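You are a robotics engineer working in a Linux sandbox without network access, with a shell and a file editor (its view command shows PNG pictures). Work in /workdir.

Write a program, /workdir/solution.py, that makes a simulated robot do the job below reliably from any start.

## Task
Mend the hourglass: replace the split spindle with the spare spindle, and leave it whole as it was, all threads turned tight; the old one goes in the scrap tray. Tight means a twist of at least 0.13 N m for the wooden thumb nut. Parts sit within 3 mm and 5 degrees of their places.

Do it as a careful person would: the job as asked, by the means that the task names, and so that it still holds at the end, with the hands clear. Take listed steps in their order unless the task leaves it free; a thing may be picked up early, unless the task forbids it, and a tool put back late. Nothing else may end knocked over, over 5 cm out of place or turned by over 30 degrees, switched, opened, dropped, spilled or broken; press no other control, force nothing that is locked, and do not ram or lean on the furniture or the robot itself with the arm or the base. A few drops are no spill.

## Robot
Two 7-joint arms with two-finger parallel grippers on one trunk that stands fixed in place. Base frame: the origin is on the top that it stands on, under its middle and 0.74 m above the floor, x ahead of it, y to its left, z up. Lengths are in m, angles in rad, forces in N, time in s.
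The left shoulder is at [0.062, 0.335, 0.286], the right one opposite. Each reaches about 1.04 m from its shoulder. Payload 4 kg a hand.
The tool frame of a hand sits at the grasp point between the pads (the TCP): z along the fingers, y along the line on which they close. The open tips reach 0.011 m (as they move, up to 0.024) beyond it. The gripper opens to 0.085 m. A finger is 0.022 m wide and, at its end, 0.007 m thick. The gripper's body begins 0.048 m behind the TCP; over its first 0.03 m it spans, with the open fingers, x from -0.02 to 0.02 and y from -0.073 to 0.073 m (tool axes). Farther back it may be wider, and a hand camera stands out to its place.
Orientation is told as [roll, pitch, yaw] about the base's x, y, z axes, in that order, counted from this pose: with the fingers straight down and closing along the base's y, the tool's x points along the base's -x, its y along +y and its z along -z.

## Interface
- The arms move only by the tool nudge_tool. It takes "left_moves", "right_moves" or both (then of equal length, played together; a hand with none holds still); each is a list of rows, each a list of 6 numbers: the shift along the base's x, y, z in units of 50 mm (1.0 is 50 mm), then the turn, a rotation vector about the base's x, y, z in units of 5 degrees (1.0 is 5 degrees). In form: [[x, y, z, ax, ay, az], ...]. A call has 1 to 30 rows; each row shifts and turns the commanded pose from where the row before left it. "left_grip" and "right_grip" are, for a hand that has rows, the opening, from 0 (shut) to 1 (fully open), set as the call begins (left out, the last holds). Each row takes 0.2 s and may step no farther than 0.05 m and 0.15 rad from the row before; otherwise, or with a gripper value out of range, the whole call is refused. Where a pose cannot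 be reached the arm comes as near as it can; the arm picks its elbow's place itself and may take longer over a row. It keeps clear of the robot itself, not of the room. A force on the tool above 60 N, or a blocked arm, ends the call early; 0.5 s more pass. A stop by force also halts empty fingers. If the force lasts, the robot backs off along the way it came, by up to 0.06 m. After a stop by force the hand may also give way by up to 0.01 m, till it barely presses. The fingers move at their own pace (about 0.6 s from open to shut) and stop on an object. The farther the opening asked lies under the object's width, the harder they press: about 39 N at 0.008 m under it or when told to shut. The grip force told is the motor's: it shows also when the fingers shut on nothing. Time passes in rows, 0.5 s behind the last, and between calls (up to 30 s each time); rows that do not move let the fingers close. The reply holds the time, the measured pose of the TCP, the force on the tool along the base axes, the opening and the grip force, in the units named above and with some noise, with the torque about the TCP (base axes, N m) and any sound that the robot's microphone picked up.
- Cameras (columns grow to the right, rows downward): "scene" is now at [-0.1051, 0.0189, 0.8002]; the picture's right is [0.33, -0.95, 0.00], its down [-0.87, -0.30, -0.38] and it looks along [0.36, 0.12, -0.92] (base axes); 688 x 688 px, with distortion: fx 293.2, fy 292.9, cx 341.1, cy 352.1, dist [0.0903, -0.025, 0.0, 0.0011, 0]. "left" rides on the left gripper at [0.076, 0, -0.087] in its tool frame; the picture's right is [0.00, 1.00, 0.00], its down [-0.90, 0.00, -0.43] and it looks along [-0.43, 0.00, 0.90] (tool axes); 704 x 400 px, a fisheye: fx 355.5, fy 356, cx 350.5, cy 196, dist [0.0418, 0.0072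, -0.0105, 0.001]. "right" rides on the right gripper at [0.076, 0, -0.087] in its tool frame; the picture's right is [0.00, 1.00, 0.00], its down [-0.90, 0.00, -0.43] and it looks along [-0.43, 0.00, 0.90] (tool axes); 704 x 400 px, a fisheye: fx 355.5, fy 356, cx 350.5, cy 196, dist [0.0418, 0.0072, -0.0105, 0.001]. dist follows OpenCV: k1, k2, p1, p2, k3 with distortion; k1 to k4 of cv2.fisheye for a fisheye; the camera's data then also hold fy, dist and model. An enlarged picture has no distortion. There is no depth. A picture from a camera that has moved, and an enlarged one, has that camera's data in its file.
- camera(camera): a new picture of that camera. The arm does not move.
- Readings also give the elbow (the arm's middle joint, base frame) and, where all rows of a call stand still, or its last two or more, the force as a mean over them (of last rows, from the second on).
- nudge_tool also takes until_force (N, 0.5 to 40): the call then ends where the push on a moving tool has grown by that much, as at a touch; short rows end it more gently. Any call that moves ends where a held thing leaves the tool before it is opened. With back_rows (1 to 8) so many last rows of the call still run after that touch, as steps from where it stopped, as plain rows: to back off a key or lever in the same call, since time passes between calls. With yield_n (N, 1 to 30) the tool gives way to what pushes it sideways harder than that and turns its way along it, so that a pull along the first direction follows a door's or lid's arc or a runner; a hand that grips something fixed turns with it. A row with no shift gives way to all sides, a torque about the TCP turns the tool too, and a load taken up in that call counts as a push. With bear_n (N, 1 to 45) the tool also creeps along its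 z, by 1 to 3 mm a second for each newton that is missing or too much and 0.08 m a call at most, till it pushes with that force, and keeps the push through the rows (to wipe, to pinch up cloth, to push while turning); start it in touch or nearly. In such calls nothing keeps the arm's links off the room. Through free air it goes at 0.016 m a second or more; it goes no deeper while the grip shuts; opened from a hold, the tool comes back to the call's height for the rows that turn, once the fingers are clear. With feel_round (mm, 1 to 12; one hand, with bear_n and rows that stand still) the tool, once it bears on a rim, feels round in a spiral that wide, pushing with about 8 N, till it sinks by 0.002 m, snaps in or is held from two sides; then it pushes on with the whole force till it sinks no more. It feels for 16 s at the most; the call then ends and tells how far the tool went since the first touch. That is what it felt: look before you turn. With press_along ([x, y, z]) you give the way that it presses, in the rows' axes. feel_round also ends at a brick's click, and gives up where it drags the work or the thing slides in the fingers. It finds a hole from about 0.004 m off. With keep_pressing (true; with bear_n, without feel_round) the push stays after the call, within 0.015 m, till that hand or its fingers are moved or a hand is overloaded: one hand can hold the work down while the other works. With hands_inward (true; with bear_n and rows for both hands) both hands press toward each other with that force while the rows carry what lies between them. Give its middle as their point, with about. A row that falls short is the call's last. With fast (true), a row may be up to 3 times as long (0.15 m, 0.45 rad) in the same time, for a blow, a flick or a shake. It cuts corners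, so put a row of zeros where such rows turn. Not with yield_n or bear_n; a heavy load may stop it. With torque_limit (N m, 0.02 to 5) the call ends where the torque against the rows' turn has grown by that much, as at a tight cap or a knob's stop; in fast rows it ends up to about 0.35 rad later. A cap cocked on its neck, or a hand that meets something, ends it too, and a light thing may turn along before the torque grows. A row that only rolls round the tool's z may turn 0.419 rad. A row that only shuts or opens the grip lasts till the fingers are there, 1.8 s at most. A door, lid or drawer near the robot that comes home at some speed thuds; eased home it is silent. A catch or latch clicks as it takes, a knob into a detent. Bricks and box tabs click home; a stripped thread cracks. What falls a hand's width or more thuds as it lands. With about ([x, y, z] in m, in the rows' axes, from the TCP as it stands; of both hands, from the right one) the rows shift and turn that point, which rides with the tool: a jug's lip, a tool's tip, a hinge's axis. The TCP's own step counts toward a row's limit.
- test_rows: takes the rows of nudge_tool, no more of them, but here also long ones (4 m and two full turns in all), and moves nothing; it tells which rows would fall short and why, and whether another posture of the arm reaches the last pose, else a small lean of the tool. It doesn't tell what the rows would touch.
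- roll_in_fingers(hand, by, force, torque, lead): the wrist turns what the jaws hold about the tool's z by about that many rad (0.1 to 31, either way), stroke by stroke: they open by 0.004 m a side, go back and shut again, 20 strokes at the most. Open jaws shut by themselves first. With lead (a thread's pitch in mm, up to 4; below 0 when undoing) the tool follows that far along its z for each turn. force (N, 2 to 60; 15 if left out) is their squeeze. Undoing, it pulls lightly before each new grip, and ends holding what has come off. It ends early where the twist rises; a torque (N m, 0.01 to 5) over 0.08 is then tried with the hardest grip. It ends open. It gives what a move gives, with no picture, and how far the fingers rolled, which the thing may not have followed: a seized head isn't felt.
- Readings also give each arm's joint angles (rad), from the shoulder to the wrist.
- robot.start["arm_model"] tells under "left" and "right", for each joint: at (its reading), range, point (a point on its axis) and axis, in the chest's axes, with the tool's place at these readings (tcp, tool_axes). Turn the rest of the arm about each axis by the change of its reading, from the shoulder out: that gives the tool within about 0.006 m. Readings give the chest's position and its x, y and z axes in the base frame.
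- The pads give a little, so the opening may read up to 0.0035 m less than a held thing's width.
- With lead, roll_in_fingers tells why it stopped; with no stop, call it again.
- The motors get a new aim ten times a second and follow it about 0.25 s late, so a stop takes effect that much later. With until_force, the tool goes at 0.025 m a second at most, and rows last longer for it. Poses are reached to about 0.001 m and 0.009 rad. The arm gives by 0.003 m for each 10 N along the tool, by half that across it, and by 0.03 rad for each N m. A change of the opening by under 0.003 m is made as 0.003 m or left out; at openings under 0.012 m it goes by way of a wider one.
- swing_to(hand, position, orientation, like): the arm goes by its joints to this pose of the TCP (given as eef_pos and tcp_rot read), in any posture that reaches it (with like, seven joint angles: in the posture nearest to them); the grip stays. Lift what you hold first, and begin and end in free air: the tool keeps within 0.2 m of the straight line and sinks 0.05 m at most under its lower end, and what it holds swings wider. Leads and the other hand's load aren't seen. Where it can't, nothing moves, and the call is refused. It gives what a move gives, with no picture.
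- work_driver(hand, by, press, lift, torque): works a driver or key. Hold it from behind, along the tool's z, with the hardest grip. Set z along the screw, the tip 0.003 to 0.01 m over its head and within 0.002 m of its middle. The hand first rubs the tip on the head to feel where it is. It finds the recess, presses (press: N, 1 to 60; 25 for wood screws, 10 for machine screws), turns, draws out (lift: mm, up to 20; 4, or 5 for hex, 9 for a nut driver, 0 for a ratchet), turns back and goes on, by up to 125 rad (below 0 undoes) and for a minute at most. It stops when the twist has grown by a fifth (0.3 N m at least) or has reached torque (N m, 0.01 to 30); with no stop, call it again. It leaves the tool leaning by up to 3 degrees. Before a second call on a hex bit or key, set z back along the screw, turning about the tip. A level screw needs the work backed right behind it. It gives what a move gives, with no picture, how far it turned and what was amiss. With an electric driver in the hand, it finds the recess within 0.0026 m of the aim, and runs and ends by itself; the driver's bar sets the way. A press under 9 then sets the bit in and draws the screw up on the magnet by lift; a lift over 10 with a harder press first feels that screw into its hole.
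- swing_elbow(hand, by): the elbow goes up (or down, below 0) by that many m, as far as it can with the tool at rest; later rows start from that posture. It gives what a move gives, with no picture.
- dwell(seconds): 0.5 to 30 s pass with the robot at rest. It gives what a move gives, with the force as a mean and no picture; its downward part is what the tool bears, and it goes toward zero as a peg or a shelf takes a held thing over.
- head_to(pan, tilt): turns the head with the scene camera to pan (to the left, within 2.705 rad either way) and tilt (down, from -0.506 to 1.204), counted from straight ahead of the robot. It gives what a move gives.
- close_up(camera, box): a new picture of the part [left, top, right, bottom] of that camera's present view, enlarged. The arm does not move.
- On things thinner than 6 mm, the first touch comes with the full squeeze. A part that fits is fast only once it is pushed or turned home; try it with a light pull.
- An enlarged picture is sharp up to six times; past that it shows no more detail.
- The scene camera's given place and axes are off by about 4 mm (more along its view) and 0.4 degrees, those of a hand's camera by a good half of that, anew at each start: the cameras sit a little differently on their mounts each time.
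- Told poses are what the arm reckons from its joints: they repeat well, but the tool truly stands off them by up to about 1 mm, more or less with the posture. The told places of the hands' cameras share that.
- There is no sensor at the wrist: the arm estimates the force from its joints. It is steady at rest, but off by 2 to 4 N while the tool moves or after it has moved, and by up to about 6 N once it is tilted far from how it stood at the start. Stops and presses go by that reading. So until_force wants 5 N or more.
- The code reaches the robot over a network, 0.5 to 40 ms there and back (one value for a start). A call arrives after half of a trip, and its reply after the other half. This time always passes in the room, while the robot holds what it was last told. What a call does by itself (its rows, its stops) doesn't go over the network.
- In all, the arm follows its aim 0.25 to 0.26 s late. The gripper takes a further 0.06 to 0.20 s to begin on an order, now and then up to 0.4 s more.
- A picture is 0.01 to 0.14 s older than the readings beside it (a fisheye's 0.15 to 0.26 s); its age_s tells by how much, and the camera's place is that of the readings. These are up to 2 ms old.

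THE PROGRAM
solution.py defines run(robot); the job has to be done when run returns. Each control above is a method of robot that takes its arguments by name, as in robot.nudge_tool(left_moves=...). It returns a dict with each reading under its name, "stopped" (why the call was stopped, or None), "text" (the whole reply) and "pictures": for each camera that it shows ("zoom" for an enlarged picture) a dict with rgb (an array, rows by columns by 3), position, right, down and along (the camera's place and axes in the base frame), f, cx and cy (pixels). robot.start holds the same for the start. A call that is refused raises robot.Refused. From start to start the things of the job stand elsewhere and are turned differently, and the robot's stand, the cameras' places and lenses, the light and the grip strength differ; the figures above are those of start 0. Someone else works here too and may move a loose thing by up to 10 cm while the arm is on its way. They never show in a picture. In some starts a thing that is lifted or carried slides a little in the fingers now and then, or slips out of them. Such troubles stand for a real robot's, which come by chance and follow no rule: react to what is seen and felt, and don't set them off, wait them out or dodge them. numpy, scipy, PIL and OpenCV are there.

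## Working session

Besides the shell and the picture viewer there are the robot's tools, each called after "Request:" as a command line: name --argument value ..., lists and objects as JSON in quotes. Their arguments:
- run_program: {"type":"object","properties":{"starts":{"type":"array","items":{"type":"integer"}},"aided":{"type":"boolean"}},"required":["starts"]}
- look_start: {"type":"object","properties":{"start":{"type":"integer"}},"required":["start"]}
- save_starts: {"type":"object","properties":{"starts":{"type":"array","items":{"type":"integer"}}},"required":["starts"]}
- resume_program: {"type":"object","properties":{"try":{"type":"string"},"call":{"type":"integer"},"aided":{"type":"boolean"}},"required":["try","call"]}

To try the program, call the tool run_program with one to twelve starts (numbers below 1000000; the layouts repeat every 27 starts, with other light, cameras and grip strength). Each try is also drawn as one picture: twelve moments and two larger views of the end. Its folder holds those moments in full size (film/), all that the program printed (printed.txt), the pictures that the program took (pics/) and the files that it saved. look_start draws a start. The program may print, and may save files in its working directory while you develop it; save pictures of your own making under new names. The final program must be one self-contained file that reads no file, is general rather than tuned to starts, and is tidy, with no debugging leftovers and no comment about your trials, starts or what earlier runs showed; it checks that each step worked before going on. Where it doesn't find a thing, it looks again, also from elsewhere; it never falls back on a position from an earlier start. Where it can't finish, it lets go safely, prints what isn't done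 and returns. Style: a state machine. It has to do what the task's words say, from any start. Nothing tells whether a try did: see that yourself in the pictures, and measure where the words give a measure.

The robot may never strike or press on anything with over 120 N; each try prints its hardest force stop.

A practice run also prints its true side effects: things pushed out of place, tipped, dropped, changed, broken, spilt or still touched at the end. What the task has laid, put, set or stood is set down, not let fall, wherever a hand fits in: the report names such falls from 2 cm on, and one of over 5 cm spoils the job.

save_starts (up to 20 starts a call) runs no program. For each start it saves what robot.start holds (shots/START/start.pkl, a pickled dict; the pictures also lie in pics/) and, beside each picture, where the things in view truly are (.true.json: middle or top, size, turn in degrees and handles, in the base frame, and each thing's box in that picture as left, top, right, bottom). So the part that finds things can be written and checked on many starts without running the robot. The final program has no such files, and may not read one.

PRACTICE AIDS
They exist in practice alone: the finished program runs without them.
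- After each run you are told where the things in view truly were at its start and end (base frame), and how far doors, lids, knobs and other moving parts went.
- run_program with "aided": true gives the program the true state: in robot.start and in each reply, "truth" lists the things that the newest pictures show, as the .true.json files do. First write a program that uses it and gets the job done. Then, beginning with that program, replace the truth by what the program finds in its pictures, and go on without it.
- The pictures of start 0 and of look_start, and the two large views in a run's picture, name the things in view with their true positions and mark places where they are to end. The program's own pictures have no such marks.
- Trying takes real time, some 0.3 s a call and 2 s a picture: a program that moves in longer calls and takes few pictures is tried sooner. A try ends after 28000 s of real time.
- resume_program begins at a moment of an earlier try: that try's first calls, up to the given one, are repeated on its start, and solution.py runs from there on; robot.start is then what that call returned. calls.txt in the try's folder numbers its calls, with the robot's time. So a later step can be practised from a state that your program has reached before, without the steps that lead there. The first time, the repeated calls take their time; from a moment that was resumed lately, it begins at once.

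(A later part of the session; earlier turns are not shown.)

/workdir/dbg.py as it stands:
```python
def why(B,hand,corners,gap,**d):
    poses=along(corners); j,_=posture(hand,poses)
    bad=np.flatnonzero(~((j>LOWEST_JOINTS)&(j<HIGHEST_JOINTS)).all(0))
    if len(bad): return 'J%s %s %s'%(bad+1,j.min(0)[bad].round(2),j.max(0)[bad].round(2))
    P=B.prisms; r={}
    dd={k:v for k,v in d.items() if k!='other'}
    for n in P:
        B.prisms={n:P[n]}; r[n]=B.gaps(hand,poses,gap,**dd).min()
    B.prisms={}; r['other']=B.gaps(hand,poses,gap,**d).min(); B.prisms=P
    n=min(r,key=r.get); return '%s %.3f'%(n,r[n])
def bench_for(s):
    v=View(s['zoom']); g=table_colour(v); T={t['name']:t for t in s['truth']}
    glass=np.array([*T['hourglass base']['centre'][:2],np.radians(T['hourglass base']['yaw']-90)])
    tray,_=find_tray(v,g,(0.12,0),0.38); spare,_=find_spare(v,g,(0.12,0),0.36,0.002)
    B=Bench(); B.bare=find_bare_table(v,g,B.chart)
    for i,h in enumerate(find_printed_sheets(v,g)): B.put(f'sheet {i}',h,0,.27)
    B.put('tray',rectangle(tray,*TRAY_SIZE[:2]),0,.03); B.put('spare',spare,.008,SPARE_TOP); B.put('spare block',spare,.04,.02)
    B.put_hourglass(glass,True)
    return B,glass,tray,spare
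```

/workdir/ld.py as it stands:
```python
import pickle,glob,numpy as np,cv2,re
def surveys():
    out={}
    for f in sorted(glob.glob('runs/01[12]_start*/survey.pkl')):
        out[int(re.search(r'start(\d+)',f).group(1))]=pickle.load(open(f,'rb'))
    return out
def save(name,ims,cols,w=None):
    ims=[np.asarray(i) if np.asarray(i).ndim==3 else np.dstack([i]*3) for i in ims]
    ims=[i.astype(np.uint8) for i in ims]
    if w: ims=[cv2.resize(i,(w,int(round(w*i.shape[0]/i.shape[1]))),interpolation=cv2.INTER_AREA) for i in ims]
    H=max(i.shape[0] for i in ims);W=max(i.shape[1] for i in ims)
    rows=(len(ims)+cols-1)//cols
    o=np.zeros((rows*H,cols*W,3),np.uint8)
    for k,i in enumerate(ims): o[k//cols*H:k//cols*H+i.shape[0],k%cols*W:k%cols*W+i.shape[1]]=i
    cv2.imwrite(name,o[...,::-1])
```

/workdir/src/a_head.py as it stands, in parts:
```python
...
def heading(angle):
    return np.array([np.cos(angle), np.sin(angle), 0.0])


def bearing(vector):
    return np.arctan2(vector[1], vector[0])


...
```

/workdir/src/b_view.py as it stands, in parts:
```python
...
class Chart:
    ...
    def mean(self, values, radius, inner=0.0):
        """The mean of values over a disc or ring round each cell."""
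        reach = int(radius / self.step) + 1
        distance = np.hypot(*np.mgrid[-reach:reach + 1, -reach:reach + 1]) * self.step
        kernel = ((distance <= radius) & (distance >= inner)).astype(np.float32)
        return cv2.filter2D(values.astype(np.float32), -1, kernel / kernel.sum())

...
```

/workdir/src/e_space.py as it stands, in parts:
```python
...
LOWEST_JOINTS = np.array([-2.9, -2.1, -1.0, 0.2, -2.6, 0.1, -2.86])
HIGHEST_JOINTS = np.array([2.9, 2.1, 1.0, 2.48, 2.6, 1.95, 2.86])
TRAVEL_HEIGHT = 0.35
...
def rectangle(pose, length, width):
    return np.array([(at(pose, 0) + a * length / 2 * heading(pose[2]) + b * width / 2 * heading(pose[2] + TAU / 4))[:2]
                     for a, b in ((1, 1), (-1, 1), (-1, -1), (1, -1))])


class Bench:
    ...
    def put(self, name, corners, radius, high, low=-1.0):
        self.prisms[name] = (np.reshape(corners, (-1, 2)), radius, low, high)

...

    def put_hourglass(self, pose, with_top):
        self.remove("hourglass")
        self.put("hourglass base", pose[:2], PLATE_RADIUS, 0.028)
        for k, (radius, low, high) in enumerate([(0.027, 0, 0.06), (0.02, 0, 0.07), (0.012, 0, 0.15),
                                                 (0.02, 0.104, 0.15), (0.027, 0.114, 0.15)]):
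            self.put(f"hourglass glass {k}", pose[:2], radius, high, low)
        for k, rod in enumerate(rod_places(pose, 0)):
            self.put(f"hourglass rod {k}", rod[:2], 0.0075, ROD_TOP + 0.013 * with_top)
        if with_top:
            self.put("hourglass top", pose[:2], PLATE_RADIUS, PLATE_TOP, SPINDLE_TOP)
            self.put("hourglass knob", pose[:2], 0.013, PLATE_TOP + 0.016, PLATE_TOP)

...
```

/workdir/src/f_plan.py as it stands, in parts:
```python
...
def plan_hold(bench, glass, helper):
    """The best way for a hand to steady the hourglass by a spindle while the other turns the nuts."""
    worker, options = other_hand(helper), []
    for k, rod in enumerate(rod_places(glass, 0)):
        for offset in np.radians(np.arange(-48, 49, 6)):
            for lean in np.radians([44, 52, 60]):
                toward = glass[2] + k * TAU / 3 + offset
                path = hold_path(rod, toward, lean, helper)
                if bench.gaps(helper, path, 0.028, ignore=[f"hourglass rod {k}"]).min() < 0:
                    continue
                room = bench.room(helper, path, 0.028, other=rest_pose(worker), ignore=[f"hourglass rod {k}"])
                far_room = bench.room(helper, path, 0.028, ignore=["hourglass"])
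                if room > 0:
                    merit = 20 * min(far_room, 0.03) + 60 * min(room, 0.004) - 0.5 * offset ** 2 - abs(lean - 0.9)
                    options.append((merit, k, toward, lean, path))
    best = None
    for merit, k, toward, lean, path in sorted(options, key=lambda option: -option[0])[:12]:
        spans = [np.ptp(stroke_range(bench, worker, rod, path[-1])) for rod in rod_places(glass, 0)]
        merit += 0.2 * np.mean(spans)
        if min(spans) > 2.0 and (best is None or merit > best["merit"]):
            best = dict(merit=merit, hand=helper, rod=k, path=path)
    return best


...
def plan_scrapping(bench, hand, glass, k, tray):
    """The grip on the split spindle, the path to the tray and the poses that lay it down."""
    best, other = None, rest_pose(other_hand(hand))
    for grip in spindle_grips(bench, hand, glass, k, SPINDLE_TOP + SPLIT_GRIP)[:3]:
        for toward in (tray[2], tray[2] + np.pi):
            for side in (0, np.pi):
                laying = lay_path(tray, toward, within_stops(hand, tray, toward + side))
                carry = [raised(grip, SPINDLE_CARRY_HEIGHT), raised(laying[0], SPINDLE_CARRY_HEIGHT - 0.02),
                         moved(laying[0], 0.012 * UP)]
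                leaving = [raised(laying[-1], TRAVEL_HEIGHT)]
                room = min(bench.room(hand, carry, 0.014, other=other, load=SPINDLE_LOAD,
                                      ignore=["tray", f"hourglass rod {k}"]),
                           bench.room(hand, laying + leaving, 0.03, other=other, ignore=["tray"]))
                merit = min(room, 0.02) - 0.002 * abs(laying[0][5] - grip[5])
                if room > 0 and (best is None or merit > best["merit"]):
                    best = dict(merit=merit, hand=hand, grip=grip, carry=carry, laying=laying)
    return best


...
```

```bash
cd /workdir; python3 - <<'E'
s=open('src/e_space.py').read()
s=s.replace("2.6, 1.95, 2.86])","2.6, 1.98, 2.86])")
s=s.replace('''    def put_hourglass(self''','''    def put_sheet(self, name, corners, facing):
        """A standing card, which slopes away from its long edge that faces a place."""
        corners = cv2.convexHull(corners.astype(np.float32))[:, 0]
        rough = cv2.approxPolyDP(corners, 0.012, True)[:, 0]
        sides = np.roll(rough, -1, axis=0) - rough
        inward = sides[:, ::-1] * [-1, 1]
        inward *= np.sign((inward * (rough.mean(0) - rough)).sum(1, keepdims=True))
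        toward = rough.mean(0) - facing[:2]
        front = np.argmax(inward @ toward)
        back = bearing(inward[front])
        for k, low in enumerate((0.0, 0.07, 0.14, 0.21)):
            middle = at(rough[front], 0) + (0.985 + low / 3) * heading(back)
            area, part = cv2.intersectConvexConvex(corners, rectangle((*middle[:2], back), 2, 3).astype(np.float32))
            if area > 0:
                self.put(f"{name} {k}", part.astype(float), 0.0, low + 0.07)

    def put_hourglass(self''')
open('src/e_space.py','w').write(s)
s=open('src/f_plan.py').read()
s=s.replace("min(spans) > 2.0","min(spans) > 1.2")
s=s.replace('''        for toward in (tray[2], tray[2] + np.pi):
            for side in (0, np.pi):
''','''        for toward in tray[2] + np.add.outer((0, np.pi), (0, -0.3, 0.3)).ravel():
            for side in (0, np.pi):
''')
s=s.replace("merit = min(room, 0.02) - 0.002 * abs(laying[0][5] - grip[5])","merit = min(room, 0.02) - 0.001 * abs(laying[0][5] - grip[5]) - 0.02 * abs(np.sin(toward - tray[2]))")
open('src/f_plan.py','w').write(s)
for f in ('dbg.py','t5.py'):
    s=open(f).read().replace("B.put(f'sheet {i}',h,0,.27)","B.put_sheet(f'sheet {i}',h,glass)"); open(f,'w').write(s)
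E
python3 t5.py
```

```text
0 left r1 m1.80 az64 l52 right r0 m1.89 az-32 l52 | 5.3 [ 0.21 -0.11] | 5.3 [0.1  0.08] | 5.3 [ 0.02 -0.09] top [('l', [0.2, -0.21]), ('r', [-0.14, -0.17])] scrap [('r', 0.02)] fetch [('l', 0.02)] 6.4s
1 left r2 m1.43 az62 l52 right r1 m0.87 az-58 l44 | 5.3 [0.03 0.09] | 5.3 [ 0.21 -0.09] | 3.8 [ 0.1  -0.08] top [('r', [0.22, 0.19]), ('l', [0.27, 0.19])] scrap [('l', 0.002)] fetch [('r', 0.02)] 5.2s
2 left r1 m1.72 az64 l44 right r0 m1.87 az-26 l52 | 5.3 [0.27 0.03] | 5.3 [0.19 0.07] | 5.3 [ 0.07 -0.11] top [('l', [0.09, -0.21]), ('r', [0.02, 0.13])] scrap [('l', 0.013), ('r', 0.013)] fetch [('l', 0.02)] 8.1s
4 left r2 m1.76 az60 l52 - | 5.3 [0.02 0.1 ] | 5.3 [ 0.2 -0.1] | 5.3 [-0.02  0.14] top [('r', [0.16, 0.16]), ('l', [0.27, 0.15])] scrap [('l', 0.019)] fetch [('r', 0.02)] 6.1s
5 left r1 m1.89 az61 l52 right r0 m1.89 az-59 l52 | 5.3 [ 0.29 -0.21] | 5.3 [0.21 0.03] | 5.3 [ 0.15 -0.08] top [('r', [0.26, 0.25]), ('l', [0.07, -0.11])] scrap [('l', 0.014), ('r', 0.018)] fetch [('l', 0.018)] 7.3s
6 - right r0 m1.70 az-45 l52 | 5.3 [ 0.09 -0.1 ] | 5.3 [ 0.04 -0.14] | 2.5 [ 0.02 -0.2 ] top [('r', [-0.09, -0.13])] scrap [('l', 0.007), ('r', 0.007)] fetch [('l', 0.019)] 6.6s
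7 left r2 m1.76 az52 l52 right r1 m1.00 az-56 l60 | 5.3 [0.03 0.09] | 5.3 [ 0.23 -0.11] | 5.3 [ 0.27 -0.17] top [('r', [0.22, 0.16]), ('l', [0.26, 0.15])] scrap [('l', 0.019)] fetch [('r', 0.02)] 6.1s
8 left r2 m1.33 az57 l60 - | 5.3 [0.02 0.1 ] | 3.0 [ 0.2  -0.08] | 4.2 [-0.02  0.14] top [('r', [0.17, 0.2]), ('l', [0.28, 0.19])] scrap [] fetch [('r', 0.02)] 5.9s
10 left r2 m1.62 az66 l52 right r1 m1.70 az-60 l52 | 5.3 [0.28 0.2 ] | 5.3 [ 0.09 -0.09] | 5.3 [0.34 0.21] top [('l', [0.2, -0.07]), ('r', [0.2, -0.07])] scrap [('l', 0.019)] fetch [('r', 0.02)] 6.2s
12 left r2 m1.89 az66 l52 right r0 m1.36 az198 l60 | 5.3 [-0.05 -0.1 ] | 5.3 [0.04 0.09] | 5.3 [0.02 0.14] top [('r', [0.21, 0.07]), ('l', [0.21, 0.07])] scrap [('l', 0.018)] fetch [('r', 0.02)] 7.5s
17 left r2 m1.70 az56 l52 - | 5.3 [0.03 0.09] | 3.2 [ 0.22 -0.08] | 5.3 [0.03 0.17] top [('r', [0.21, 0.21]), ('l', [0.28, 0.2])] scrap [('l', 0.014)] fetch [('r', 0.02)] 5.8s
18 - right r1 m1.50 az181 l52 | 5.3 [ 0.14 -0.04] | 4.9 [ 0.21 -0.07] | 1.9 None top [('l', [-0.05, -0.23]), ('r', [-0.13, -0.15])] scrap [('l', 0.019), ('r', 0.019)] fetch [('l', 0.017), ('r', 0.019)] 15.9s
19 left r0 m1.84 az12 l52 right r0 m1.87 az-18 l52 | 5.3 [0.21 0.09] | 5.3 [ 0.05 -0.1 ] | 5.3 [ 0.13 -0.16] top [('l', [0.16, -0.25]), ('r', [-0.09, -0.13])] scrap [('r', 0.014)] fetch [('l', 0.02)] 8.0s
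```

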